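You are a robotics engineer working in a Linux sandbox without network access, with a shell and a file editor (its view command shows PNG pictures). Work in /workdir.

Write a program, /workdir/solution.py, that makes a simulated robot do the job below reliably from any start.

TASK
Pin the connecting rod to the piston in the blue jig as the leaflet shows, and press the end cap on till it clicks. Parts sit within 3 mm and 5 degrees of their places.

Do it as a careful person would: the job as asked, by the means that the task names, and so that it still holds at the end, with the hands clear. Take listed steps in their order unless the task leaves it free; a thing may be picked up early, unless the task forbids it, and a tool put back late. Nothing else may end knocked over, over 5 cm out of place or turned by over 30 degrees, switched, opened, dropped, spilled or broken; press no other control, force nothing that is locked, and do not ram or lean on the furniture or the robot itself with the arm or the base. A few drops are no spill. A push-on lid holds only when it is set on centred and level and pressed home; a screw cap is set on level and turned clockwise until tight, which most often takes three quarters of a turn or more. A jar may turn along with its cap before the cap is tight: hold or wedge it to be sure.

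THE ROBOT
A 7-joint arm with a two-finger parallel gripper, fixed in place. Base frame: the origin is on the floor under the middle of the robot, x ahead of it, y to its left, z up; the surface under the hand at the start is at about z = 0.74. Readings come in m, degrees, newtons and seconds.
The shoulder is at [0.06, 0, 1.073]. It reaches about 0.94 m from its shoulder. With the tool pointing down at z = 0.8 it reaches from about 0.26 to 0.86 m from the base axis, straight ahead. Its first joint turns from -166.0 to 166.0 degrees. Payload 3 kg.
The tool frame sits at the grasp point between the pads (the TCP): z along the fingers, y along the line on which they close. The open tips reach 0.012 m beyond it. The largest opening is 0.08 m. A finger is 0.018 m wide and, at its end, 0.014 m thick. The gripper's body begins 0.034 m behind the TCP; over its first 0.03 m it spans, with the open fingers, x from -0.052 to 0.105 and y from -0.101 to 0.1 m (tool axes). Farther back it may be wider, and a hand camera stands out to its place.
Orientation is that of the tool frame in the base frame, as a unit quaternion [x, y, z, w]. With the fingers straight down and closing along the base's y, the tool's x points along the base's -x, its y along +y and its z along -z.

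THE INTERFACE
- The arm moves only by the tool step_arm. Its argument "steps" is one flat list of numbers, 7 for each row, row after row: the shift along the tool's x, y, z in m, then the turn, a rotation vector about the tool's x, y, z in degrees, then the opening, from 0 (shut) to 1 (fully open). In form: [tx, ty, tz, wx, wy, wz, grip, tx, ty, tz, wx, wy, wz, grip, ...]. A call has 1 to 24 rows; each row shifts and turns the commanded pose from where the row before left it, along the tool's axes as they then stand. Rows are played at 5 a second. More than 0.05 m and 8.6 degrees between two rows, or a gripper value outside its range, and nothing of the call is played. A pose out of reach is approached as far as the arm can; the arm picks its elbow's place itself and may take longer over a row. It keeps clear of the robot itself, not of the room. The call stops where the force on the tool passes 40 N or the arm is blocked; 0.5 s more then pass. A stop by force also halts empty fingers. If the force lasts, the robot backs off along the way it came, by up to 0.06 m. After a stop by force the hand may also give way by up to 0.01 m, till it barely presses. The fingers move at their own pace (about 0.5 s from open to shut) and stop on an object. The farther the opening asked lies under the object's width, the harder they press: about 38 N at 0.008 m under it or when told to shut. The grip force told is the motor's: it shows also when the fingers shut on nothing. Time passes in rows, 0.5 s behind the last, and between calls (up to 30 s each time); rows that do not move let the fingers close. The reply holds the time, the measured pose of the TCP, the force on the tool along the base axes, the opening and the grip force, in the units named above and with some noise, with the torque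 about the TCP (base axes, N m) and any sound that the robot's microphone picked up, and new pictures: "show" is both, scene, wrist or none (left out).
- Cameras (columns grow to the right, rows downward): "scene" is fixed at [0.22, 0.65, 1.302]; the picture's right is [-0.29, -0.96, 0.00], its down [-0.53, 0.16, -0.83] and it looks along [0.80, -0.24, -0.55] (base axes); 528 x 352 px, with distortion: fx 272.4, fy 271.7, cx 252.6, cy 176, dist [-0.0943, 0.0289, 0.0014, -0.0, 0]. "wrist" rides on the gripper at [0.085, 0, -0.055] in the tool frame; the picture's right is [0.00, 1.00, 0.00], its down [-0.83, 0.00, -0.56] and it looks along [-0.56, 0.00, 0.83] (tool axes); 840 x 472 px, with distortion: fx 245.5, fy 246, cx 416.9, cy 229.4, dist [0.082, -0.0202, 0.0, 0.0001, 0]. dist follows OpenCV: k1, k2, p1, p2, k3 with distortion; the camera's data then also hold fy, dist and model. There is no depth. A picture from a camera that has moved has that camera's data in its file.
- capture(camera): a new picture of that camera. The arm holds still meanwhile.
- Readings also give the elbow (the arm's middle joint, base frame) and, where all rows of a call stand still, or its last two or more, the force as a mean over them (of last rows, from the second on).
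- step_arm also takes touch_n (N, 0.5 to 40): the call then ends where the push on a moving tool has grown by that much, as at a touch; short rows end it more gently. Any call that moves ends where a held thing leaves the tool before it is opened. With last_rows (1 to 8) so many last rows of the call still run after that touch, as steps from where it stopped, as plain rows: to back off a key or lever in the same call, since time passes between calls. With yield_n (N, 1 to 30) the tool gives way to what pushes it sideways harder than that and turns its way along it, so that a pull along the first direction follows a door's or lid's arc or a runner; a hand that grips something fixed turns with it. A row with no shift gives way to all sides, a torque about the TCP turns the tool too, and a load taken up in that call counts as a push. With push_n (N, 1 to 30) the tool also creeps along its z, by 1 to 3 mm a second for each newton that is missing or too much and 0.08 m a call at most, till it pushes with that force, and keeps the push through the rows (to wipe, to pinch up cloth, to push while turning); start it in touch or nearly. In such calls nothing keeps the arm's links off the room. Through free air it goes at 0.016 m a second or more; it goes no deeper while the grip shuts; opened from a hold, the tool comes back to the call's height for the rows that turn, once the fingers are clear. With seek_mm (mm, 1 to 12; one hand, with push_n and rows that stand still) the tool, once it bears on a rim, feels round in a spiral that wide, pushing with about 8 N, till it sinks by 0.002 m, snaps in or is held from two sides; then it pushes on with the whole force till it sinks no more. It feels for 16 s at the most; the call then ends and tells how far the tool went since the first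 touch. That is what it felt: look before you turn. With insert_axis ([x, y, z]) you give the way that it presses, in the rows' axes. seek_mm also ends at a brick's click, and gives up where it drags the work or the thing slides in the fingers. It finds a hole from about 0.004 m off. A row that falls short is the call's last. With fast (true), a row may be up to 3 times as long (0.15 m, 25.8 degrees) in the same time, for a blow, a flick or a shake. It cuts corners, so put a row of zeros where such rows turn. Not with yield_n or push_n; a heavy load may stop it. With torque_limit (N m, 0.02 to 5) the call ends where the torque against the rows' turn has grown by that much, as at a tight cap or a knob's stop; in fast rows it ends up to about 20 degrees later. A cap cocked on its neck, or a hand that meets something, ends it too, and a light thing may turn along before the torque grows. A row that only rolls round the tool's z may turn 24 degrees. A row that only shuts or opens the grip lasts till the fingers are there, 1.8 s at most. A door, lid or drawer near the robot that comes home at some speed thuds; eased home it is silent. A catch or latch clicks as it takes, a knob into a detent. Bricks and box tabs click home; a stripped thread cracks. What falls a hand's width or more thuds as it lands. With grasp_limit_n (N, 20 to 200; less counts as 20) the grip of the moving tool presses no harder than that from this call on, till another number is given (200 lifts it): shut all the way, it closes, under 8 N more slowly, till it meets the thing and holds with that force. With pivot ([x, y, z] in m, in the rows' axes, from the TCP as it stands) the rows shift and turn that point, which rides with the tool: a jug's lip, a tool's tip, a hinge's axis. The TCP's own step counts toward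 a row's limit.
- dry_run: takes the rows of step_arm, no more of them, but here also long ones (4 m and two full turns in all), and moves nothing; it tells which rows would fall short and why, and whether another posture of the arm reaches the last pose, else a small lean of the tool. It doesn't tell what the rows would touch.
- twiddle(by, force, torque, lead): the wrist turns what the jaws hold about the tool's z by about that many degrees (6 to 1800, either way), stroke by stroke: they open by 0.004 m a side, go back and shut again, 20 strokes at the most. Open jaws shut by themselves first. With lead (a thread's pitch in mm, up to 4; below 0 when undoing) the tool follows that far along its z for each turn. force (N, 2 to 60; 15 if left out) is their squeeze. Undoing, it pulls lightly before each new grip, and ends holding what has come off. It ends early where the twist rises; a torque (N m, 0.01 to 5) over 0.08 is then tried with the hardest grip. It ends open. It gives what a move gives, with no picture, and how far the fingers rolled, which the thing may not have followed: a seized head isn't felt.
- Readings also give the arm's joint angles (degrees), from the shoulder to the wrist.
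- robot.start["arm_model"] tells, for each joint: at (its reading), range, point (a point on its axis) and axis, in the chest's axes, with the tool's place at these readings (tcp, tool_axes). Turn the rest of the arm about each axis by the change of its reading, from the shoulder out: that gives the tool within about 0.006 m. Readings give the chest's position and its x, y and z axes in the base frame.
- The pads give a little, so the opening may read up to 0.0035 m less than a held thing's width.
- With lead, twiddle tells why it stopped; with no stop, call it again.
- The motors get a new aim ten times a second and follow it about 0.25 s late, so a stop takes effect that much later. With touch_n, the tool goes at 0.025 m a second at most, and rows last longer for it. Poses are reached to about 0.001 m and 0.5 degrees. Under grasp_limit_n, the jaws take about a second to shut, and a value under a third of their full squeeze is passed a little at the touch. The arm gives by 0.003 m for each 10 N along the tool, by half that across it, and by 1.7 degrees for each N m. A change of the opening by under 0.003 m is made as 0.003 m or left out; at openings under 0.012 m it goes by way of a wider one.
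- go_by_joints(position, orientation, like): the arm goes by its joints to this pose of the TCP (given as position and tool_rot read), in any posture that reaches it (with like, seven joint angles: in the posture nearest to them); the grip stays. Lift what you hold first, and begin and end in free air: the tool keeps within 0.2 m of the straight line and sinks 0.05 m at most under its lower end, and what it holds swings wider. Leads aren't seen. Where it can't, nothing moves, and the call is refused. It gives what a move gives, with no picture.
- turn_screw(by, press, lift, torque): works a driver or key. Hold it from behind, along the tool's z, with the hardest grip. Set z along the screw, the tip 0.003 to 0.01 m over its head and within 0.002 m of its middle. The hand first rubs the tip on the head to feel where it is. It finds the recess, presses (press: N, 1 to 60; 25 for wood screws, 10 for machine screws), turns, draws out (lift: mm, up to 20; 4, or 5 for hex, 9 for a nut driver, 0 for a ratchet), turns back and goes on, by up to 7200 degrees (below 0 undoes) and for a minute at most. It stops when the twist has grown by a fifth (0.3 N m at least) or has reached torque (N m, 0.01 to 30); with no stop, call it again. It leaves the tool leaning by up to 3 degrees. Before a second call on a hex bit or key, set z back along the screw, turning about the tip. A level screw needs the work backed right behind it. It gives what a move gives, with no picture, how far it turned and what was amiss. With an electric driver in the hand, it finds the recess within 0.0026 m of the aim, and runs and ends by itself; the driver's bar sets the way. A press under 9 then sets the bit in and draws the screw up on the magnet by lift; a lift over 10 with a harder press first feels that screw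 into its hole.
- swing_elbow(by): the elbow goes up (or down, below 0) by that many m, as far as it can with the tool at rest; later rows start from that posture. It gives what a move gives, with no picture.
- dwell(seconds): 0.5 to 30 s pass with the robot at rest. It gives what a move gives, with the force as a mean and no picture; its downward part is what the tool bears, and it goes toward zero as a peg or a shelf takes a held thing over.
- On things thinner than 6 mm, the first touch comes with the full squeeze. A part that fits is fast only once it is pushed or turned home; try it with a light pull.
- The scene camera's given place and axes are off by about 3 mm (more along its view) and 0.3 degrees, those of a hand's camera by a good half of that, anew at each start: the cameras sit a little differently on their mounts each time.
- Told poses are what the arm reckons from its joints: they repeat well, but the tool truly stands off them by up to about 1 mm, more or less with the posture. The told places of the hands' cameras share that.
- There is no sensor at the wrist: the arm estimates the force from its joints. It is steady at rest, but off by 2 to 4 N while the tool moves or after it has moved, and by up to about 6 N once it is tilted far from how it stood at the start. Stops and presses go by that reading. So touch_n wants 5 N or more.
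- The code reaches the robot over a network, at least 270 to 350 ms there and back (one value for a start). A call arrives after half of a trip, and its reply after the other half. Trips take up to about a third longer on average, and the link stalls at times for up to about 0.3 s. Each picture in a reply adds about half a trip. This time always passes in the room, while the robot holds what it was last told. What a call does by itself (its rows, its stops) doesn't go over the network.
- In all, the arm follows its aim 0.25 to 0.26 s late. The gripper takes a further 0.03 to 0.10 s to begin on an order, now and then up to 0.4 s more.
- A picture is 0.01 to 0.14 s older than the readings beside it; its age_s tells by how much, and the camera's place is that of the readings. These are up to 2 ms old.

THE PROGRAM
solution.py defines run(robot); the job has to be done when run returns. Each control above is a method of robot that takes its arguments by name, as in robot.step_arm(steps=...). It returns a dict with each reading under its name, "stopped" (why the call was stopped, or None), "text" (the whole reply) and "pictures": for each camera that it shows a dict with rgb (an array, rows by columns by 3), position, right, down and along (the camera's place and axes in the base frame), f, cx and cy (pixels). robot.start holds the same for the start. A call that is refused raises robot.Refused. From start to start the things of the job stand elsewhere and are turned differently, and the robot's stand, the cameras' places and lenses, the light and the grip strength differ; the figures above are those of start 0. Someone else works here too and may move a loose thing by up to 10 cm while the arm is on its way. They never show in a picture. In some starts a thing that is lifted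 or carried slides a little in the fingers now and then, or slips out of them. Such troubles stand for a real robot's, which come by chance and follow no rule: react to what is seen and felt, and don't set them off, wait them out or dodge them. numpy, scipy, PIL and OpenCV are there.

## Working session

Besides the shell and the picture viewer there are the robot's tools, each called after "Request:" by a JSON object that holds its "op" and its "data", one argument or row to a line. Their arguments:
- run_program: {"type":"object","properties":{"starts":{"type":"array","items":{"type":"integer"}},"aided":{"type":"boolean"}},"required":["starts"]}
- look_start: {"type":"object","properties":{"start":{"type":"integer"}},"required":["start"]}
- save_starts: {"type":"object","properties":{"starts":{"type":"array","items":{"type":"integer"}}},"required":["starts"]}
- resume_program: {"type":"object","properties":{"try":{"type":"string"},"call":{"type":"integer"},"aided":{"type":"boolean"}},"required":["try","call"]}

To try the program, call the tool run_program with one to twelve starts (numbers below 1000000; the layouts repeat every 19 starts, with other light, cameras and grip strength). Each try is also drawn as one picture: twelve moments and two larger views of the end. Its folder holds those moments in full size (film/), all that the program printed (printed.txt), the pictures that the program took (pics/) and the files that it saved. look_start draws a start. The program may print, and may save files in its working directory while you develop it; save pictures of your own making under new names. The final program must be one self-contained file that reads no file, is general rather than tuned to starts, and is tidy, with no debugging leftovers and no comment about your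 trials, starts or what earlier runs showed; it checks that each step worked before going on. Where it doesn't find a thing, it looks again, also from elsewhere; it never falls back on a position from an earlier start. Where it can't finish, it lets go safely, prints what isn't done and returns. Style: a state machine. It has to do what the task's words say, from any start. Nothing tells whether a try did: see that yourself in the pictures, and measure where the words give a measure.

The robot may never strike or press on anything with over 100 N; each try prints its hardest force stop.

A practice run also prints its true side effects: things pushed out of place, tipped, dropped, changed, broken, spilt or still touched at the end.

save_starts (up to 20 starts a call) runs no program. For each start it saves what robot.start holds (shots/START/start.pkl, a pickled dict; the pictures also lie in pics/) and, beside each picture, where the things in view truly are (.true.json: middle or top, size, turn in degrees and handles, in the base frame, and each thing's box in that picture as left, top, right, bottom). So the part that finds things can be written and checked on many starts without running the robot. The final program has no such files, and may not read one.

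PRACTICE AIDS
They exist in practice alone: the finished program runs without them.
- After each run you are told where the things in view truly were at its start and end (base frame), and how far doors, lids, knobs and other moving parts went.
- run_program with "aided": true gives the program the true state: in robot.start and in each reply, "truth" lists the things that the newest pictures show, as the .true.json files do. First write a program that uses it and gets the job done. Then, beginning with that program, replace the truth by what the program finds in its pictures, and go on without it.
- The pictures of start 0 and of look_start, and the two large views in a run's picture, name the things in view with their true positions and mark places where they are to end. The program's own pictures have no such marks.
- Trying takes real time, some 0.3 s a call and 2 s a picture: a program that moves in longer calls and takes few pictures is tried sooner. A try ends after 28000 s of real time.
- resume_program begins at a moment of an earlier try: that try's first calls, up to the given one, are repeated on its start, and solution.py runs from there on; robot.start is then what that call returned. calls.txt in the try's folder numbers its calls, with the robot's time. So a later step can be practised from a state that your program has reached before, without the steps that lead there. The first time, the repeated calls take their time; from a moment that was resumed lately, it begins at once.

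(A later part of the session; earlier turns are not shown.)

```bash
cd /workdir; cat src/35_find.py src/40_motion.py
```

```text
# ---------------------------------------------------------------- finding things

GREEN, BLUE, BRASS, BROWN, METAL, BRIGHT = range(6)


def grid(frame, half_x, half_y, cell):
    xs, ys = np.meshgrid(np.arange(-half_x, half_x, cell), np.arange(-half_y, half_y, cell))
    return apply(frame, np.dstack([xs, ys, np.zeros_like(xs)]))


def jig_candidates(views, bench_z):
    """Poses of blue plates with a pale middle that lie on green, the likeliest first."""
    cell = 5 * MM
    points = grid(pose((0, 0, bench_z + 12 * MM)), 1.05, 1.05, cell)
    maps = []
    for view in views:
        pixels = view.project(points)
        colours = view.read(view.colours, pixels) * view.read(view.open, pixels)[..., None]
        pale = colours[..., BRIGHT] * colours[..., METAL]
        maps.append([np.ascontiguousarray(m) for m in (colours[..., BLUE], colours[..., GREEN], pale)])
    scores, yaws = [], range(0, 180, 6)
    for yaw in yaws:
        u, v, _ = np.abs(grid(turn(Z, -yaw), 32.5 * cell, 32.5 * cell, cell) / MM).transpose(2, 0, 1)
        plate, middle, round_it = (u < 117) & (v < 50), (u < 95) & (v < 25), (u < 145) & (v < 80)
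        kernels = [np.float32(k / k.sum()) for k in (plate & ~middle, round_it & ~plate, middle)]
        scores.append(sum(np.prod([cv2.filter2D(m, -1, k) for m, k in zip(trio, kernels)], axis=0) for trio in maps))
    scores = np.array(scores)
    return [pose(points[at] - 12 * MM * Z) @ turn(Z, yaws[scores[:, at[0], at[1]].argmax()])
            for at in peaks(scores.max(axis=0), 0.08, 20, 3)]


def peaks(scores, least, apart, count):
    scores, found = scores.astype(np.float32), []
    while len(found) < count and scores.max() > least:
        row, column = np.unravel_index(scores.argmax(), scores.shape)
        found.append((row, column))
        cv2.circle(scores, (int(column), int(row)), apart, 0.0, -1)
    return found


def fit_jig(views, rough):
    starts = [rough @ shift_mm(x, y) @ turn(Z, yaw) for yaw in (0, 180) for x in (-8, 8) for y in (-6, 6)]
    return best_fit(views, JIG, starts, usual=RESTING, reaches=(14, 10, 7, 5, 3, 2))


def find_leaflet(views, facing):
    """The leaflet stands behind the jig: pale inside its lower edge, with bench green round it."""
    ys, slope = np.linspace(-195, 195, 14), np.array([134, 0, 264]) / 296
    inside = [d * slope + (0, y, 0) for y in ys for d in (5, 20)]
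    inside += [d * slope + (0, y, 0) for y in (-205, 205, -190, 190) for d in (15, 40, 65, 90)]
    outside = [(-d, y, 0) for y in ys for d in (8, 25)]
    outside += [(-10, y, 0) for y in (-230, 230)] + [d * slope + (0, y, 0) for y in (-222, 222) for d in (5, 20, 35)]
    points = np.array(inside + outside) * MM
    wanted = np.r_[np.zeros(len(inside)), np.ones(len(outside))]

    def best(frames):
        placed = np.array([apply(frame, points) for frame in frames])
        score = 0
        for view in views:
            pixels = view.project(placed)
            right = 1 - 2 * np.abs(view.read(view.colours, pixels)[..., GREEN] - wanted)
            score = score + np.c_[(right * view.read(view.open, pixels)).sum(1), view.read(view.open, pixels).sum(1)]
        merit = score[:, 0] / (score[:, 1] + 40)
        return frames[merit.argmax()], merit.max()

    frame, _ = best([facing @ shift_mm(x, y) @ turn(Z, yaw)
                     for x in range(80, 400, 12) for y in range(-400, 400, 20) for yaw in range(-24, 25, 4)])
    return best([frame @ shift_mm(x, y) @ turn(Z, yaw)
                 for x in range(-16, 17, 2) for y in range(-30, 31, 3) for yaw in range(-4, 5)])


def resting(shape, attitude):
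    """The attitude raised so that the shape just touches the plane z = 0."""
    return moved(attitude, -apply(attitude, shape.vertices)[:, 2].min() * Z)


def rests(shape, attitudes, yaws):
    return [turn(Z, yaw) @ resting(shape, attitude) for attitude in attitudes for yaw in yaws]


UPRIGHT = np.eye(4)
PISTON_LYING = turn(Y, -9.7)
ALL_ROUND, HALF_ROUND = range(0, 360, 12), range(0, 180, 12)
RESTS = {
    'piston': rests(PISTON, [PISTON_LYING, turn(Y, -28), turn(Y, 12), turn(Y, 28)]
                    + [turn(X, roll) for roll in (40, 65, 90, 115, 140)], ALL_ROUND)
    + rests(PISTON, [turn(Y, 90), turn(Y, -90)], HALF_ROUND),
    'rod': rests(ROD, [shift_mm(-x) for x in (0, 29, 58, 88)] + [turn(Y, 5.5) @ turn(X, 90)], range(0, 360, 6)),
    'pin': rests(PIN, [UPRIGHT], [0]) + rests(PIN, [turn(Y, 90)], HALF_ROUND),
    'cap': rests(CAP, [UPRIGHT, turn(Y, 180)], [0]) + rests(CAP, [turn(Y, 65)], range(0, 360, 30)),
}
COLOUR = {'piston': METAL, 'rod': BROWN, 'pin': METAL, 'cap': BRASS}
USUAL_COLOUR_SHARE = {'piston': 0.8, 'rod': 0.5, 'pin': 0.25, 'cap': 0.7}
SPAN = {'piston': 0.015, 'rod': 0.015, 'pin': 0.006, 'cap': 0.006}
BLOBS_MM = {'piston': [(24, 26)], 'rod': [(20, 14)], 'pin': [(7, 34), (7, 10)], 'cap': [(8, 8), (8, 36)]}
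JIG_FITTINGS = Shape([corners / MM for corners in JIG.corners[1:]]
                     + [turned([(6, 12), (6, 13)], x, y, 12) for x in (-106.6, 106.6) for y in (-39, 39)],
                     spacing_mm=50)


def spots(views, name, bench, area, count=4):
    """Places on the bench where the views show an unexplained blob of the part's colour and size."""
    cell, found = 2 * MM, []
    masks = []
    for view in views:
        mask = view.open.copy()
        for other, place in bench.places.items():
            if other != name and (name != 'cap' or other in ('leaflet', 'rod')):
                mask *= 1 - view.cover(JIG_FITTINGS if other == 'jig' else SHAPES[other], place, 2)
        masks.append(mask)
    for radius, height in BLOBS_MM[name]:
        points = grid(moved(area[0], height * MM * Z), *area[1:], cell)
        colour, seen = 0, 0
        for view, mask in zip(views, masks):
            pixels = view.project(points)
            weight = view.read(mask, pixels) * np.minimum(1, (0.4 / np.linalg.norm(points - view.eye, axis=2)) ** 4)
            colour, seen = colour + weight * view.read(view.colours, pixels)[..., COLOUR[name]], seen + weight
        half = round(1.8 * radius * MM / cell)
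        reach = np.linalg.norm(grid(UPRIGHT, half + 0.5, half + 0.5, 1.0)[..., :2] + 0.5, axis=2) * cell / MM / radius
        inside, around = (cv2.filter2D(colour, -1, kernel / kernel.sum())
                          / (cv2.filter2D(seen, -1, kernel / kernel.sum()) + 0.15)
                          for kernel in (reach < 1, (reach > 1.3) & (reach < 1.8)))
        scores = inside - around
        found += [(scores[at], points[at] - height * MM * Z) for at in peaks(scores, 0.12, 2 * half, count)]
    return [point for _, point in sorted(found, key=lambda item: -item[0])[:count]]


def guesses(views, name, spot, span, count):
    """The ways of lying near a spot whose edges and colour suit the views best."""
    shape = SHAPES[name]
    step = 3 * MM if name in ('piston', 'rod') else 2 * MM
    shifts = grid(UPRIGHT, span + step / 2, span + step / 2, step).reshape(-1, 3)
    middles = [corners.mean(axis=0) for corners in shape.corners]
    inner = np.vstack([0.8 * c[::1 + len(c) // 14] + 0.2 * m for c, m in zip(shape.corners, middles)])
    ranked = []
    for rest in RESTS[name]:
        frame, edges, length, colour, seen = moved(rest, spot), 0, 0, 0, 0
        for view in views:
            eye = apply(inverse(frame), view.eye)
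            index = np.flatnonzero(shape.facing(eye))[::2]
            index = index[~shape.hides(shape.points[index], eye)]
            points = apply(frame, shape.points[index])
            pixels = view.project(points)
            along = view.project(points + shape.lengths[index, None] * shape.tangents[index] @ frame[:3, :3].T) - pixels
            bins = np.round(np.arctan2(along[:, 0], -along[:, 1]) * 8 / np.pi).astype(int) % 8
            slide = (view.project(frame[:3, 3] + shifts) - view.project(frame[:3, 3]))[:, None]
            u, v = np.clip(pixels + slide, 0, view.size - 1).round().astype(int).transpose(2, 0, 1)
            weight = np.linalg.norm(along, axis=1) * view.read(view.open, pixels + slide)
            spread = max(1, round(0.45 * step * view.focal[0] / np.linalg.norm(view.eye - spot)))
            edges = edges + (np.minimum(view.edge_maps(spread)[bins, v, u], 1) * weight).sum(axis=1)
            length = length + weight.sum(axis=1)
            pixels = view.project(apply(frame, inner)) + slide
            colour = colour + (view.read(view.colours, pixels)[..., COLOUR[name]]
                               * view.read(view.open, pixels)).sum(axis=1)
            seen = seen + view.read(view.open, pixels).sum(axis=1)
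        score = edges / (length + 20) + (0.15 if name == 'pin' else 0.5) * colour / (seen + 3)
        ranked.append((score.max(), moved(frame, shifts[score.argmax()])))
    return [frame for _, frame in sorted(ranked, key=lambda item: -item[0])[:count]]


def best_views(views, point, count):
    """The nearest views that show a point."""
    def shows(view):
        around = point + 0.012 * np.array([X, -X, Y, -Y, Z, -Z])
        return view.read(view.open, view.project(around)).mean() > 0.6

    return sorted(filter(shows, views), key=lambda view: np.linalg.norm(view.eye - point))[:count]


LOOSE = {'piston': FREE, 'rod': FREE, 'pin': freedom((10, 10, 2), (1, 1, 20)), 'cap': freedom((10, 10, 2), (1, 1, 20))}
NEAR_MISSES = {
    'piston': [shift_mm(x) for x in (-4, 4)] + [turn(X, roll) for roll in range(18, 180, 18)]
    + [turn(axis, degrees) for axis in (Y, Z) for degrees in (-8, 8)],
    'rod': [shift_mm(x, 0, z) for x, z in ((-4, 0), (4, 0), (0, -3), (0, 3))] + [turn(Y, -6), turn(Y, 6)],
    'pin': [shift_mm(z=-3), shift_mm(z=3)],
    'cap': [shift_mm(z=-2), shift_mm(z=2)],
}


def polish(views, name, frames, **options):
    """The best fit from these poses, and from the poses that are easily taken for it."""
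    best = best_fit(views, SHAPES[name], frames, **options)
    for _ in range(3):
        other = best_fit(views, SHAPES[name], [best[0] @ miss for miss in NEAR_MISSES[name]], **options)
        if other[1] < best[1] + 0.02:
            break
        best = other
    return best


def recognise(views, name, spot, span, others):
    """The pose of a part near a spot on the bench, and how well its edges agree with the views."""
    views = best_views(views, spot + 0.02 * Z, 3)
    if not views:
        return None, 0.0
    return polish(views, name, guesses(views, name, spot, span, 6), usual=LOOSE[name], others=others)


def colour_merit(views, name, place):
    """From 0 to 1, how far the views show a part's outline filled with as much of its colour as is usual."""
    masks = [view.cover(SHAPES[name], place) * view.open for view in views]
    coloured = sum((mask * view.colours[..., COLOUR[name]]).sum() for mask, view in zip(masks, views))
    return min(1.0, coloured / (sum(mask.sum() for mask in masks) + 1) / USUAL_COLOUR_SHARE[name])


def merit_of(views, name, bench, place, quality):
    """How much a fit is to be believed: by its edges, by its colour, and by being clear of other things."""
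    if place is None or bench.room(SHAPES[name], place, (name,), berth=0) < -4 * MM:
        return 0.0
    return quality * colour_merit(views, name, place)


def leads(views, name, bench, hints):
    """Poses at which the views seem to show a part, the likeliest first."""
    found = []
    for spot in spots(views, name, bench, (bench.facing, 0.36, 0.5)) + hints:
        place, quality = recognise(views, name, spot, SPAN[name], bench.others(name))
        found.append((merit_of(views, name, bench, place, quality), place))
    found = sorted((item for item in found if item[0] > 0.25), key=lambda item: -item[0])
    return [place for rank, (merit, place) in enumerate(found)
            if merit > 0.7 * found[0][0] and all(gap(place, other) > 0.015 for _, other in found[:rank])]


def measure_held(view, name, holds):
    """The pose of a part in the hand, given its earlier ones. It counts as slid only if the picture shows that."""
    shape, tool = SHAPES[name], view.tool
    twisting, depth_mm = (2.0, 2.5) if name in ('piston', 'rod') else (0.5, 0.6)
    still, quality = best_fit([view], shape, [tool @ hold for hold in holds], axes=tool,
                              usual=freedom((0.7, 0.4, 0.5), (twisting, 2, twisting)))
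    starts = [raised(tool @ turn(Y, pitch) @ holds[-1], -drop)
              for pitch in (0, -10, 10, -22, 22) for drop in (0, 2.5, 5, 8)]
    starts += [tool @ shift_mm(x) @ holds[-1] for x in (-3, 3)]
    slid, rival = best_fit([view], shape, starts, axes=tool @ turn(Y, -52),
                           usual=freedom((2.5, 0.4, depth_mm), (twisting, 8, twisting)))
    apart_px = np.linalg.norm(np.subtract(*(view.project(apply(place, shape.probes)) for place in (slid, still))), axis=1)
    if rival > max(quality + 0.1, 0.5) and apart_px.mean() > 2:
        return inverse(tool) @ slid, rival
    return inverse(tool) @ still, quality


def rim_steps(view, frame, radius_mm):
    """The step in brightness outward across a circle, from -1 to 1, for each small shift and all round it."""
    shifts = grid(UPRIGHT, 0.95 * MM, 0.95 * MM, 0.15 * MM).reshape(-1, 1, 3)
    inner, outer = (view.read(view.light, view.project(apply(frame, shifts + np.c_[ring, np.zeros(len(ring))] * MM)))
                    for ring in (circle(radius_mm - 0.3, 36), circle(radius_mm + 0.3, 36)))
    return np.clip((outer - inner) / 0.2, -1, 1)


def circlip_sign(view, piston):
    """Above 0 if the mouth on the piston's z side shows the circlip's two rims, below 0 if the open chamfer's."""
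    def rim(radius_mm, height_mm):
        return np.abs(rim_steps(view, piston @ shift_mm(z=height_mm), radius_mm)).mean(axis=1)

    circlip = rim(7.2, 20.6) + rim(5.7, 20.5) - rim(6.45, 20.5) - rim(8.25, 21.1)
    chamfer = rim(7.2, 19.9) + rim(8.25, 21.1) - rim(6.2, 20.5) - rim(9.2, 21.1)
    return circlip.max() - chamfer.max()


def pin_end(views, piston):
    """The height in mm over the piston's axis at which the pin's dark hole shows best, and how well."""
    def merit(height_mm):
        frame = piston @ shift_mm(z=height_mm)
        return np.mean([rim_steps(view, frame, 3.9).mean(axis=1) for view in views], axis=0).max()

    heights = np.arange(12, 54, 0.5)
    merits = np.array([merit(height) for height in heights])
    return heights[merits > merits.max() - 0.03].mean(), merits.max()
# ---------------------------------------------------------------- moving

FULL_OPENING = 0.08
DOWN = np.diag([-1.0, 1.0, -1.0, 1.0])
UPPER_ARM, FOREARM, FOREARM_KINK, WRIST_OFFSET, HAND_LENGTH = 0.327, 0.393, 0.212, 0.088, 0.207


class Trouble(Exception):
    """A step did not go as planned."""


def tool_pose(position, yaw, lean=0.0):
    """Fingers down, the camera looking toward yaw; a lean swings the fingers that way."""
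    return pose(position) @ turn(Z, yaw) @ turn(Y, -lean) @ DOWN


def camera_pose(eye, yaw, lean=0.0):
    return tool_pose(eye, yaw, lean) @ pose(-CAMERA_IN_TOOL[:3, 3])


def tool_yaw(tool):
    return heading(-(swing(tool[:3, 2], -Z) @ tool)[:3, 0])


def tool_lean(tool):
    return angle_between(tool[:3, 2], -Z)


class Arm:
    """The robot, driven by poses. It keeps track of the commanded pose, from which rows count.

    Position readings are shifted so that they agree with the place given for the hand camera.
    """

    def __init__(self, robot):
        self.robot, self.reading = robot, robot.start
        self.offset = View(robot.start['pictures']['wrist']).tool[:3, 3] - robot.start['position']
        self.aim, self.opening = self.tool, min(self.width, FULL_OPENING)
        self.shoulder = np.add(robot.start['chest position'], robot.start['arm_model']['point'][1])
        self.mount = np.eye(4)
        self.sounds = []

    @property
    def tool(self):
        return pose(self.reading['position'] + self.offset, Rotation.from_quat(self.reading['tool_rot']).as_matrix())

    @property
    def width(self):
        return self.reading['grip_width']

    def bearing(self, point):
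        return heading(point - self.shoulder)

    def wrist_turn(self, tool):
        """Degrees by which the last joint stands off the middle of its range, roughly."""
        return wrap(tool_yaw(tool) - self.bearing(tool[:3, 3]) - 45)

    def posture(self, tool):
        """With the elbow up: the share of the full reach, how far the hand bends inward, and the last joint's turn."""
        down, outward = tool[:3, 2], unit((tool[:3, 3] - self.shoulder) * (1, 1, 0))
        offset = unit(outward - down * (outward @ down))
        for _ in range(2):
            wrist = tool[:3, 3] - HAND_LENGTH * down - WRIST_OFFSET * offset - self.shoulder
            span, outward = np.linalg.norm(wrist), unit(wrist * (1, 1, 0))
            corner = np.arccos(min(1.0, (FOREARM ** 2 + span ** 2 - UPPER_ARM ** 2) / (2 * FOREARM * span)))
            slope = np.arcsin(wrist[2] / span) - corner - FOREARM_KINK
            bend = slope - np.arctan2(down[2], down @ outward)
            slope += max(0.0, 0.3 - bend)
            forearm = np.cos(slope) * outward + np.sin(slope) * Z
            offset = unit(forearm - down * (forearm @ down))
        last = np.degrees(np.arctan2(-offset @ tool[:3, 1], -offset @ tool[:3, 0])) - 45
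        return span / (UPPER_ARM + FOREARM), np.degrees(bend), wrap(last, self.wrist_turn(tool))

    def can_reach(self, tool, slack=0.0):
        stretch, bend, last = self.posture(tool)
        return (0.36 - 0.04 * slack < stretch < 0.972 + 0.015 * slack and bend > -18 - 10 * slack
                and max(abs(last), abs(self.wrist_turn(tool))) < 162 + 15 * slack)

    def strain(self, tool):
        """A cost for poses near the ends of the arm's range."""
        stretch, bend, last = self.posture(tool)
        return 600 * max(0.0, stretch - 0.93) + max(0.0, 5 - bend) + max(0.0, abs(last) - 140)

    def rehearse(self, stations):
        """Asks the robot whether it could pass through the stations."""
        poses = [self.aim]
        for station in stations:
            poses += self.between(poses[-1], station, 0.5, 75)
        try:
            return 'would fall short' not in self.robot.dry_run(steps=self.rows(poses[1:]))
        except self.robot.Refused:
            return True

    def between(self, start, end, step=0.04, step_degrees=7.5):
        """Poses along a straight line, turning the way that the last joint has room for."""
        leans = [rotation_vector(swing(-Z, tool[:3, 2])) for tool in (start, end)]
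        yaws = [self.wrist_turn(tool) + self.bearing(tool[:3, 3]) + 45 for tool in (start, end)]
        if gap(start, end) < 0.1 and abs(wrap(yaws[1] - yaws[0])) < 12:
            yaws[1] = wrap(yaws[1], yaws[0])
        degrees = abs(yaws[1] - yaws[0]) + np.degrees(np.linalg.norm(leans[1] - leans[0]))
        count = int(np.ceil(max(gap(start, end) / step, degrees / step_degrees, 0.5)))
        return [twist(np.r_[start[:3, 3] + t * (end - start)[:3, 3], leans[0] + t * (leans[1] - leans[0])])
                @ turn(Z, yaws[0] + t * (yaws[1] - yaws[0])) @ DOWN for t in np.arange(1, count + 1) / count]

    def path(self, stations, step=0.04):
        """Poses through the stations, with a pause at each so that no corner is cut."""
        poses = [self.aim]
        for station in stations:
            poses += self.between(poses[-1], station, step) + [station]
        return poses[1:]

    def rows(self, poses):
        changes = [inverse(a) @ b for a, b in zip([self.aim] + poses, poses)]
        return [float(number) for change in changes
                for number in (*change[:3, 3], *np.degrees(rotation_vector(change)), self.opening / FULL_OPENING)]

    def play(self, poses, **options):
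        """Runs through the poses; tells whether the robot got to the end without a stop."""
        for first in range(0, len(poses), 24):
            chunk, start = poses[first:first + 24], self.aim
            self.reading = self.robot.step_arm(steps=self.rows(chunk), **options)
            self.sounds.append(str(self.reading.get('heard')))
            self.aim = chunk[-1]
            if self.reading['stopped']:
                line = unit((chunk[-1] - start)[:3, 3])
                self.aim = moved(self.aim, line * (line @ (self.tool - self.aim)[:3, 3]))
                if 'touch_n' not in options or gap(self.aim, self.tool) > 3 * MM:
                    self.aim = self.tool
                return False
            if gap(self.aim, self.tool) > 0.02 or turn_gap(self.aim, self.tool) > 5:
                self.aim = self.tool
                return False
        return True

    def follow(self, stations, step=0.04):
        if not self.play(self.path(stations, step)):
            raise Trouble(f"a move was cut short ({self.reading['stopped'] or 'out of reach'})")

    def feel(self, shift, touch_n=7.0, step=3 * MM):
        """Moves along a line till it touches something; tells whether it did."""
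        return not self.play(self.between(self.aim, moved(self.aim, shift), step), touch_n=touch_n)

    def seek_hole(self, push_n, radius_mm):
        """Feels round for a hole under the held thing and pushes it in."""
        self.reading = self.robot.step_arm(steps=self.rows([self.aim] * 3), push_n=push_n, seek_mm=radius_mm,
                                           insert_axis=[float(part) for part in -self.aim[2, :3]])
        self.aim = self.tool

    def grip(self, opening):
        self.opening = float(np.clip(opening, 0, FULL_OPENING))
        self.play([self.aim] * 3)

    def look(self):
        view = View(self.robot.capture(camera='wrist')['pictures']['wrist'], self.width)
        view.camera = view.told @ self.mount
        return view


class Bench:
    """Where everything is known to stand, and what a move would touch."""

    def __init__(self, height):
        self.height = height
        self.places = {}
        self.facing = None

    def others(self, *skip):
        return [(SHAPES[name], place) for name, place in self.places.items() if name not in skip]

    def below(self, point):
        return np.r_[point[:2], self.height]

    def headroom(self, shape, frame):
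        return apply(frame, shape.vertices)[:, 2].min() - self.height

    def room(self, shape, frame, skip=(), berth=7 * MM):
        """The least gap between a shape and the bench or the things on it; the leaflet gets a wider berth."""
        least = min(0.03, self.headroom(shape, frame))
        for name, place in self.places.items():
            if name not in skip and least > 0:
                relative, other = inverse(place) @ frame, SHAPES[name]
                apart = min(other.nearest(apply(relative, shape.probes)),
                            shape.nearest(apply(inverse(relative), other.probes)))
                least = min(least, apart - (berth if name == 'leaflet' and apart < 0.03 else 0))
        return least

    def hand_room(self, tool, opening, skip=()):
        return self.room(gripper_shape(round(opening / MM)), tool, skip)


class Hand:
    """Moves of the gripper, and of what it holds, that keep clear of the things on the bench."""

    def __init__(self, arm, bench):
        self.arm, self.bench = arm, bench
        self.load, self.hold = None, None

    def room(self, tool):
        least = self.bench.hand_room(tool, self.arm.width)
        return min(least, self.bench.room(SHAPES[self.load], tool @ self.hold)) if self.load else least

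    def routes(self, goal):
        def lifted(tool, height):
            return moved(tool, max(0.0, self.bench.height + height - tool[2, 3]) * Z)

        start = self.arm.aim
        yield [goal]
        for height in (0.07, 0.1, 0.13, 0.17):
            yield [lifted(start, height), lifted(goal, height), goal]
        for back, height in itertools.product((0.05, 0.15), (0.11, 0.16)):
            hub = apply(self.bench.facing, (-back, 0, height))
            yield [lifted(start, height), pose(hub, start[:3, :3]), pose(hub, goal[:3, :3]), lifted(goal, height), goal]
            yield [pose(hub, start[:3, :3]), pose(hub, goal[:3, :3]), goal]

    def route(self, goal):
        """The first route that keeps its distance, except close to its two ends."""
        ends = [(end, self.room(end) - 0.7 * MM) for end in (self.arm.aim, goal)]

        def clear(tool, margin):
            needed = min([margin] + [room + 0.15 * max(0.0, gap(tool, end) - 0.04) for end, room in ends])
            return (self.arm.can_reach(tool, 1) or gap(tool, self.arm.aim) < 0.05) and self.room(tool) >= needed

        for margin in (12 * MM, 4 * MM):
            for stations in self.routes(goal):
                if all(clear(tool, margin) for tool in self.arm.path(stations, 0.015)):
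                    return stations
        return None

    def travel(self, goal):
        stations = self.route(goal)
        if stations is None:
            raise Trouble('there is no free way')
        self.arm.follow([s for s, before in zip(stations, [self.arm.aim] + stations) if not np.allclose(s, before)]
                        or [goal], 0.025 if self.load else 0.04)

    def untwist(self):
        """Brings the elbow back over the shoulder if the arm has wound itself up."""
        if abs(self.arm.reading['joint angles'][2]) > 70:
            spot = apply(self.bench.facing, (-0.1, 0, 0.28))
            bearing = self.arm.bearing(spot)
            hub = tool_pose(spot, bearing)
            self.travel(hub)
            self.arm.reading = self.arm.robot.go_by_joints(
                position=spot.tolist(), orientation=Rotation.from_matrix(hub[:3, :3]).as_quat().tolist(),
                like=[float(bearing), 0, 0, 135, 0, 45, 0])
            self.arm.aim = self.arm.tool

    def look_from(self, tools, margin=8 * MM):
        """A picture from the first of these poses that the hand can take; None if it can take none."""
        for tool in tools:
            if self.arm.can_reach(tool) and self.room(tool) > margin and self.route(tool):
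                self.travel(tool)
                return self.arm.look()
        return None

    def look_round(self, point):
        """Two close pictures of a point, from either side."""
        self.untwist()
        views = []
        for side in (-0.035, 0.035):
            views.append(self.look_from(
                camera_pose(point + apply(turn(Z, yaw), (-back, side, height)), yaw, lean)
                for back, height, lean in ((0.045, 0.115, 0), (0.08, 0.125, 0), (0.11, 0.125, 10), (0.15, 0.13, 20))
                for yaw in self.arm.bearing(point) + np.array([0, 30, -30, 60, -60])))
        return [view for view in views if view]

    def look_along(self, point, sight):
        """A picture of a point from a place that is given from the point."""
        return self.look_from(
            (camera_pose(point + sight, heading(-sight) + yaw, angle_between(sight, Z) - CAMERA_LEAN + lean)
             for yaw in (0, 30, -30) for lean in (0, 14, -14)), 5 * MM)

    def look_into(self, mouth):
        """Close pictures into a hole whose axis is the z of a frame, one after another."""
        point = mouth[:3, 3]
        for distance, slant in itertools.product((0.062, 0.08), (25, 38, 50)):
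            sights = [distance * (mouth @ turn(Z, around) @ turn(Y, slant))[:3, 2] for around in range(0, 360, 45)]
            for sight in sorted(sights, key=lambda sight: abs(wrap(heading(-sight) - self.arm.bearing(point) - 20))):
                view = self.look_along(point, sight) if angle_between(sight, Z) < 62 else None
                if view:
                    yield view
```

```bash
cd /workdir; cat src/45_plan.py; cat dev/debug.py dev/lib.py
```

```text
# ---------------------------------------------------------------- choosing grips

SEATS = {'piston': shift_mm(47.7, 0, 40.1), 'rod': shift_mm(-40, 0, 39.8)}
ROD_STROKE_MM = 39
FLAT_MM = 21.1
ENTERED_MM = {'pin': 17.0, 'cap': 2.0}

Grip = collections.namedtuple('Grip', 'tool width cost')
Move = collections.namedtuple('Move', 'grip opening goal into_jig')


def level(vector):
    return unit(vector * (1, 1, 0))


def holds(name, place):
    """Where the pads may take a part: point and closing line, width, reach of the tips below it, and a cost."""
    x, y, z = place[:3, :3].T
    fan = [turn(Z, yaw)[:3, 0] for yaw in range(0, 180, 15)]
    if name == 'piston':
        roll = np.degrees(np.arcsin(abs(y[2])))
        for reach, cost in ((9, 0), (7, 4), (5, 10)):
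            if roll < 8:
                yield (5, 0, 0), y, 54, reach, cost
            elif abs(x[2]) < 0.8:
                yield (5 if roll < 35 else 21, 0, 0), level(np.cross(x, Z)), 54, reach, cost
            if abs(z[2]) < 0.15:
                yield (3, 0, 0), z, 2 * FLAT_MM, reach, cost + 10
        if abs(x[2]) < 0.3:
            up = unit(place[2, :3] * (0, 1, 1))
            yield 5 * X + (min(27, FLAT_MM / max(abs(up[2]), 0.1)) - 2) * up, x, 52, 9, 15
    elif name == 'rod' and abs(z[2]) > 0.7:
        for yaw in (0, 15, -15, 30, -30):
            yield (0, 0, 0), level(turn(Z, yaw)[:3, :3] @ y), 39.6, 1.3, abs(yaw) / 2
        yield (42, 0, 0), level(y), 15, 4, 60
    elif name == 'rod':
        yield (30, 0, 0), level(z), 10, 8, 0
    elif name == 'pin' and abs(z[2]) > 0.9:
        for line in fan:
            yield (0, 0, 17.75 * np.sign(z[2])), line, 14, 13, 0
    elif name == 'pin':
        for end in (-11, 11):
            yield (0, 0, end), level(np.cross(z, Z)), 14, 5.5, 0
    else:
        for line in fan if abs(z[2]) > 0.95 else [level(np.cross(z, Z))]:
            yield (0, 0, 2.1), line, 19, 3.5, 0


def grips(name, place):
    """Tool poses that take a part where it is."""
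    for point_mm, line, width_mm, reach_mm, cost in holds(name, place):
        point = apply(place, np.array(point_mm) * MM)
        asides_mm = (0, -3.5, 3.5) if name in ('pin', 'cap') else (0,)
        for across, lean, aside in itertools.product((line, -line), range(-52, 37, 4), asides_mm):
            tool = tool_pose(point, heading(across) - 90, lean)
            tool = pose(point, (swing(tool[:3, 1], across) @ tool)[:3, :3])
            tool = tool @ shift_mm(aside, 0, -3 if name != 'pin' else 0)
            lowest = apply(tool, np.array([(-9, 0, 12), (9, 0, 12)]) * MM)[:, 2].min()
            yield Grip(moved(tool, (point[2] - reach_mm * MM - lowest) * Z), width_mm * MM,
                       cost + abs(lean) + 3 * abs(aside))


def aimed(attitude, hold, position, yaw):
    """A part's pose with this attitude, turned about the upright so that the hand that holds it has this yaw."""
    return pose(position) @ turn(Z, yaw - tool_yaw(attitude @ inverse(hold))) @ attitude


def stood_up(place, axis, tilts):
    """The attitudes, with costs, after the least turn that sets an axis of a part upright or nearly so."""
    upright = swing(axis, Z) @ pose(rotation=place[:3, :3])
    return [(turn(unit(np.cross(axis, Z)), tilt) @ upright, 4 * abs(tilt)) for tilt in tilts]


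class Planner:
    """Finds a grip that serves both where a part lies and where it is to go."""

    def __init__(self, arm, bench):
        self.arm, self.bench = arm, bench

    def seat(self, name):
        if name in SEATS:
            return self.bench.places['jig'] @ SEATS[name]
        return self.bench.places['piston'] @ shift_mm(z=FLAT_MM - (22.25 if name == 'pin' else 0))

    def jig_goals(self, name, place, grip):
        """Poses in the jig at which the hand is to let the part go, each with a cost."""
        hold, seat = inverse(grip.tool) @ place, self.seat(name)
        if name == 'piston':
            yield seat, 0
        elif name == 'rod':
            if abs(grip.width - 39.6 * MM) < MM:
                yield seat, 0 if hold[0, 0] > 0 else 60
        else:
            mouth = apply(self.bench.places['piston'], (0, 0, FLAT_MM * MM))
            height = (17.75 if name == 'pin' else 4.4) - ENTERED_MM[name]
            for end, (yaw, cost) in itertools.product((1, -1) if name == 'pin' else (1,), ((0, 0), (180, 25))):
                attitude = swing(end * place[:3, 2], Z) @ pose(rotation=place[:3, :3])
                yield aimed(attitude, hold, mouth + height * MM * Z, heading(seat[:3, 0]) + yaw), cost

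    def bench_goals(self, name, attitudes, place, grip, spots):
        hold = inverse(grip.tool) @ place
        for (attitude, cost), spot, yaw in itertools.product(attitudes, spots, (90, 45, 135, 0, -60)):
            rest = resting(SHAPES[name], attitude)
            rest = moved(rest, -apply(rest, SHAPES[name].middle) * (1, 1, 0))
            yield aimed(rest, hold, spot, self.arm.bearing(spot) + yaw), cost + abs(yaw - 90) / 3

    def way_stations(self, name, place):
        """Attitudes to set a part down in when no grip serves for the jig, the most useful group first."""
        if name == 'piston':
            yield [(PISTON_LYING @ turn(Y, pitch), 4 * abs(pitch)) for pitch in (0, 5, -5)]
            if abs(place[2, 0]) < 0.9:
                yield stood_up(place, place[:3, 0], (0, 5, -5))
        elif name == 'rod':
            yield [(turn(X, roll), abs(roll)) for roll in (0, 20, -20)]
        else:
            yield [attitude for end in ((1, -1) if name == 'pin' else (1,))
                   for attitude in stood_up(place, end * place[:3, 2], (0, -4, -8))]
        yield [(pose(rotation=place[:3, :3]), 0)]

    def fits(self, tool, opening, skip=(), rise_mm=45):
        """The room that the hand has at a pose and on the way down to it; below zero if it cannot go there."""
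        if not (self.arm.can_reach(tool) and self.arm.can_reach(raised(tool, rise_mm))):
            return -1.0
        least = 0.03
        for height in (0, 0.3 * rise_mm, 0.65 * rise_mm, rise_mm):
            if least > 0:
                least = min(least, self.bench.hand_room(raised(tool, height), opening, skip))
        return least

    def best_move(self, name, place, goals_of, into_jig):
        takes = []
        for grip in grips(name, place):
            if self.bench.headroom(gripper_shape(80), grip.tool) > 0 and self.arm.can_reach(grip.tool):
                for goal, cost in goals_of(grip):
                    tool = goal @ inverse(place) @ grip.tool
                    if tool_lean(tool) < 66 and abs(tool[2, 1]) < 0.35:
                        takes.append((grip.cost + cost + 1.5 * tool_lean(tool), grip, goal, tool))
        best, least, openings, refusals = None, np.inf, {}, 0
        for cost, grip, goal, tool in sorted(takes, key=lambda take: take[0]):
            if cost > least or refusals > 12:
                break
            if id(grip) not in openings:
                openings[id(grip)] = self.opening_for(grip)
            opening, pinch = openings[id(grip)]
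            cost += pinch + self.arm.strain(grip.tool) + self.arm.strain(tool)
            if cost < least and self.fits(tool, grip.width + 8 * MM, (name,)) > 0.7 * MM:
                if self.arm.rehearse([raised(grip.tool, 45), grip.tool, raised(grip.tool, 80), raised(tool, 50), tool]):
                    best, least = Move(grip, opening, goal, into_jig), cost
                else:
                    refusals += 1
        return best

    def opening_for(self, grip):
        """The opening that leaves most room on both sides of the fingers, and what its tightness costs."""
        best = 0.0, np.inf
        for play_mm, cost in ((22, 0), (14, 8), (8, 25)):
            opening = min(FULL_OPENING, grip.width + play_mm * MM)
            room_mm = self.fits(grip.tool, opening) / MM if cost < best[1] else 0
            if room_mm > 1.2:
                best = min(best, (opening, cost + 15 * max(0.0, 3 - room_mm)), key=lambda item: item[1])
        return best

    def free_spots(self, name, views):
        """Empty green places between the robot and the jig, the roomiest first."""
        found = []
        for x, y in itertools.product((-0.15, -0.19), np.arange(-0.24, 0.25, 0.04)):
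            spot = self.bench.below(apply(self.bench.facing, (x, y, 0)))
            patch = grid(pose(spot), 0.06, 0.06, 0.01)
            green = max(view.read(view.colours, view.project(patch))[..., GREEN].mean() for view in views)
            apart = min(SHAPES[other].distance(apply(inverse(place), spot[None]))[0]
                        for other, place in self.bench.places.items() if other != name)
            if green > 0.6 and apart > 0.07 and np.linalg.norm((spot - self.arm.shoulder)[:2]) > 0.36:
                found.append((min(apart, 0.14) - 0.1 * np.linalg.norm(spot - self.bench.places[name][:3, 3]), spot))
        return [spot for _, spot in sorted(found, key=lambda item: -item[0])[:2]]

    def plan(self, name, views):
        place = self.bench.places[name]
        move = self.best_move(name, place, lambda grip: self.jig_goals(name, place, grip), True)
        spots = [] if move else self.free_spots(name, views)
        for attitudes in self.way_stations(name, place):
            move = move or self.best_move(
                name, place, lambda grip: self.bench_goals(name, attitudes, place, grip, spots), False)
        if move is None:
            raise Trouble(f'there is no room to grip the {name}')
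        return move




# ======== development hooks (never part of the final file)
import pickle, time, traceback, re
np.set_printoptions(suppress=True, precision=2, linewidth=200)
NM = dict(piston='piston', rod='connecting rod', pin='piston pin', cap='end cap')
LOG, TRUTH, STATE, LINES = [], {}, [''], []
_print = print
def print(*a): LINES.append(' '.join(map(str, a)))
def six(f): return np.r_[f[:3, 3] / MM, np.degrees(rotation_vector(f))].round(2)
class Spy:
    def __init__(self, robot):
        self.r, self.start, self.Refused, self.n = robot, robot.start, robot.Refused, 0
    def __getattr__(self, name):
        def call(**k):
            self.n += 1; out = getattr(self.r, name)(**k)
            for t in out.get('truth') or []: TRUTH[t['name']] = t
            if name != 'capture' and name != 'dry_run':
                extra = {a: b for a, b in out.items() if a not in ('stopped','text','time_s','position','tool_rot','ft_force','torque','grip_width','grasp_force','joint angles','elbow','chest position','chest axes','pictures','truth','mean force') and not a.startswith(('joints allow','stopped in'))}
                if out['stopped'] or extra or (len(k) > 1 and k.get('touch_n') != 12):
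                    print(f"    #{self.n} t={out['time_s']}", {a: b for a, b in k.items() if a != 'steps'}, 'STOP' if out['stopped'] else '', re.sub('the force on the tool changed.*', 'touch', out['stopped'] or ''), out['position'], out['ft_force'], out['grip_width'], extra or '')
            if name == 'dry_run' and 'every row' not in out['text']: print('    dry', out['text'][:160])
            self.last = out
            return out
        return call
def _look(self):
    picture = self.robot.capture(camera='wrist')['pictures']['wrist']
    view = View(picture, self.width); view.camera = view.told @ self.mount
    LOG.append(dict(n=self.robot.n, state=STATE[0], pic=picture, tool=self.tool, aim=self.aim, width=self.width, mount=self.mount, places=dict(JOB[0].places), load=JOB[0].hand.load, hold=JOB[0].hand.hold, truth=dict(TRUTH), joints=self.reading['joint angles']))
    return view
Arm.look = _look
JOB = [None]
_step = Job.step
def step(self, state):
    part = (PARTS + ('',))[self.done]
    STATE[0] = state.__name__ + ':' + part
    t = time.process_time(); print(f"[{STATE[0]}] #{self.robot.n} t={self.arm.reading['time_s']}", *([self.arm.reading['joint angles']] if abs(self.arm.reading['joint angles'][2])>60 else []))
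    out = _step(self, state)
    if time.process_time() - t > 6: print('    cpu', round(time.process_time() - t, 1))
    if state.__name__ == 'calibrate_camera' and 'jig' in self.places: print('    mount', six(self.arm.mount), 'jig', six(self.places['jig']), 'leaflet' in self.places)
    if state.__name__ in ('find_parts', 'locate', 'find_circlip'):
        for n in PARTS[self.done:] if state.__name__ == 'find_parts' else [part]:
            if n in self.places: print('    ', n, self.middle(n) / MM, 'tilt', round(angle_between(self.places[n][:3, 2], Z), 1), 'yaw', round(heading(self.places[n][:3, 0])), *(['err', (self.middle(n) - TRUTH[NM[n]]['centre']) / MM, TRUTH[NM[n]]['tilt']] if NM[n] in TRUTH else []))
    if state.__name__ == 'choose_grip' and out == self.pick:
        m = self.move; t = m.goal @ inverse(self.places[self.part]) @ m.grip.tool
        print('    move', 'JIG' if m.into_jig else 'aside', 'open', round(m.opening / MM), 'w', round(m.grip.width / MM), 'pick yaw/lean', round(tool_yaw(m.grip.tool)), round(tool_lean(m.grip.tool)), 'goal', t[:3, 3] / MM, round(tool_yaw(t)), round(tool_lean(t)))
    if state.__name__ in ('check_piston', 'check_rod', 'check_pin', 'check_cap'):
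        n = state.__name__[6:]
        if n in self.places: print('    off seat', six(inverse(self.planner.seat(n)) @ self.places[n]), '->', out.__name__)
    return out
Job.step = step
_mh = measure_held
def measure_held(view, name, holds):
    out = _mh(view, name, holds); hold = holds[-1]
    ch = np.r_[(out[0] - hold)[:3, 3] / MM, np.degrees(rotation_vector(out[0] @ inverse(hold)))]
    print('    held', f'#{JOB[0].robot.n}', 'q', round(out[1], 2), 'at', out[0][:3, 3] / MM, 'SLID' if np.abs(ch[:3]).max() > 1.5 or np.abs(ch[3:]).max() > 3 else 'change', ch, 'w', round(view.opening / MM, 1), *(['| vs seat', six(inverse(JOB[0].planner.seat(name)) @ view.tool @ out[0])] if gap(JOB[0].planner.seat(name), view.tool @ out[0]) < 0.06 else []))
    return out
def _tell(name, fmt=lambda o: np.round(o, 2), when=lambda: True):
    f = globals()[name]
    def g(*a, **k):
        out = f(*a, **k)
        if when(): print('   ', name, fmt(out))
        return out
    globals()[name] = g
_tell('circlip_sign'); _tell('pin_end'); _tell('merit_of', when=lambda: STATE[0].startswith('locate'))
_feed = Job.feed
def feed(self, *a):
    out = _feed(self, *a); print('    short', round(out, 2)); return out
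Job.feed = feed
_vw = Job.view_work
def view_work(self):
    out = _vw(self); print('    piston q', round(out[1], 2)); return out
Job.view_work = view_work
exec(EXTRA)
def run(robot):
    JOB[0] = Job(Spy(robot))
    try:
        JOB[0].run()
    except Exception:
        print(traceback.format_exc())
    for e in LOG: e['pic'] = {k: v for k, v in e['pic'].items() if k != 'rgb'}
    pickle.dump(LOG, open('log.pkl', 'wb'))
    open('trace.txt', 'w').write('\n'.join(LINES) + '\n')
    _print(' '.join(l[1:l.index(':')].replace('check_', 'c_') for l in LINES if l.startswith('[') and re.match(r'\[(lay|set|ins|pus|pre|rec|sur|sli)', l)))
    _print('\n'.join(l[:170] for l in LINES if not l.startswith((' ', '[')) or 'SLID' in l)[-1200:])
import sys,glob,pickle,time; sys.path.insert(0,'dev')
from util import sheet
for _f in sorted(glob.glob('src/[1-4]*.py')): exec(compile(open(_f).read(),_f,'exec'))
np.set_printoptions(suppress=True,precision=4,linewidth=200)
def data(run):
    log,T,jig,mount,leaf=pickle.load(open(f'runs/{run}/data.pkl','rb')); V={}
    for tag,pic,tool,w in log:
        v=View(pic,w); v.camera=v.told@mount; V.setdefault(tag,[]).append(v)
    return V,T,jig,leaf
def bgr(v,g=1.2): return np.clip(v.rgb[:,:,::-1]*g,0,255).astype(np.uint8)
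def draw(v,shape,frame,size=300,pad=12,others=()):
    m=Match(v,shape,frame,2,others); uv=v.project(apply(frame,m.points))
    if len(uv)==0: return np.zeros((9,9,3),np.uint8)
    lo=np.maximum(uv.min(0)-pad,0).astype(int); hi=np.minimum(uv.max(0)+pad,v.size).astype(int); k=size/max(hi-lo)
    im=cv2.resize(bgr(v,1.3)[lo[1]:hi[1],lo[0]:hi[0]],None,fx=k,fy=k,interpolation=cv2.INTER_CUBIC)
    for p,o,s in zip(uv,m.offsets,m.strengths):
        cv2.circle(im,tuple(((p-lo+.5)*k-.5).round().astype(int)),1,(0,255,0) if abs(o)<0.7 and s>0.5 else (0,0,255),-1)
    return im
def label(im,t): im=np.ascontiguousarray(im); cv2.putText(im,str(t),(3,14),0,0.45,(0,255,255),1); return im
def load(run):
    L=pickle.load(open(f'runs/{run}/log.pkl','rb')); F=sorted(glob.glob(f'runs/{run}/pics/*_wrist.png'),key=lambda f:int(f.split('/')[-1].split('_')[0]))
    F=F[len(F)-len(L):]
    class E(dict):
        def v(s):
            v=View(dict(s['pic'],rgb=cv2.imread(s['file'])[:,:,::-1]),s['width']); v.camera=v.told@s['mount']; return v
    return {e['n']:E(e,file=f) for e,f in zip(L,F)}
def show(run,ns,cols=2,scale=0.85,crop=None):
    L=load(run); ims=[]
    for n in ns:
        im=bgr(L[n].v)
        if crop: im=im[crop[1]:crop[3],crop[0]:crop[2]]
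        ims.append(label(cv2.resize(im,None,fx=scale,fy=scale,interpolation=cv2.INTER_CUBIC),f"{n} {L[n]['state']}"))
    sheet(ims,cols,'pics/a.png')
def six(f): return np.r_[f[:3, 3] / MM, np.degrees(rotation_vector(f))].round(2)
```

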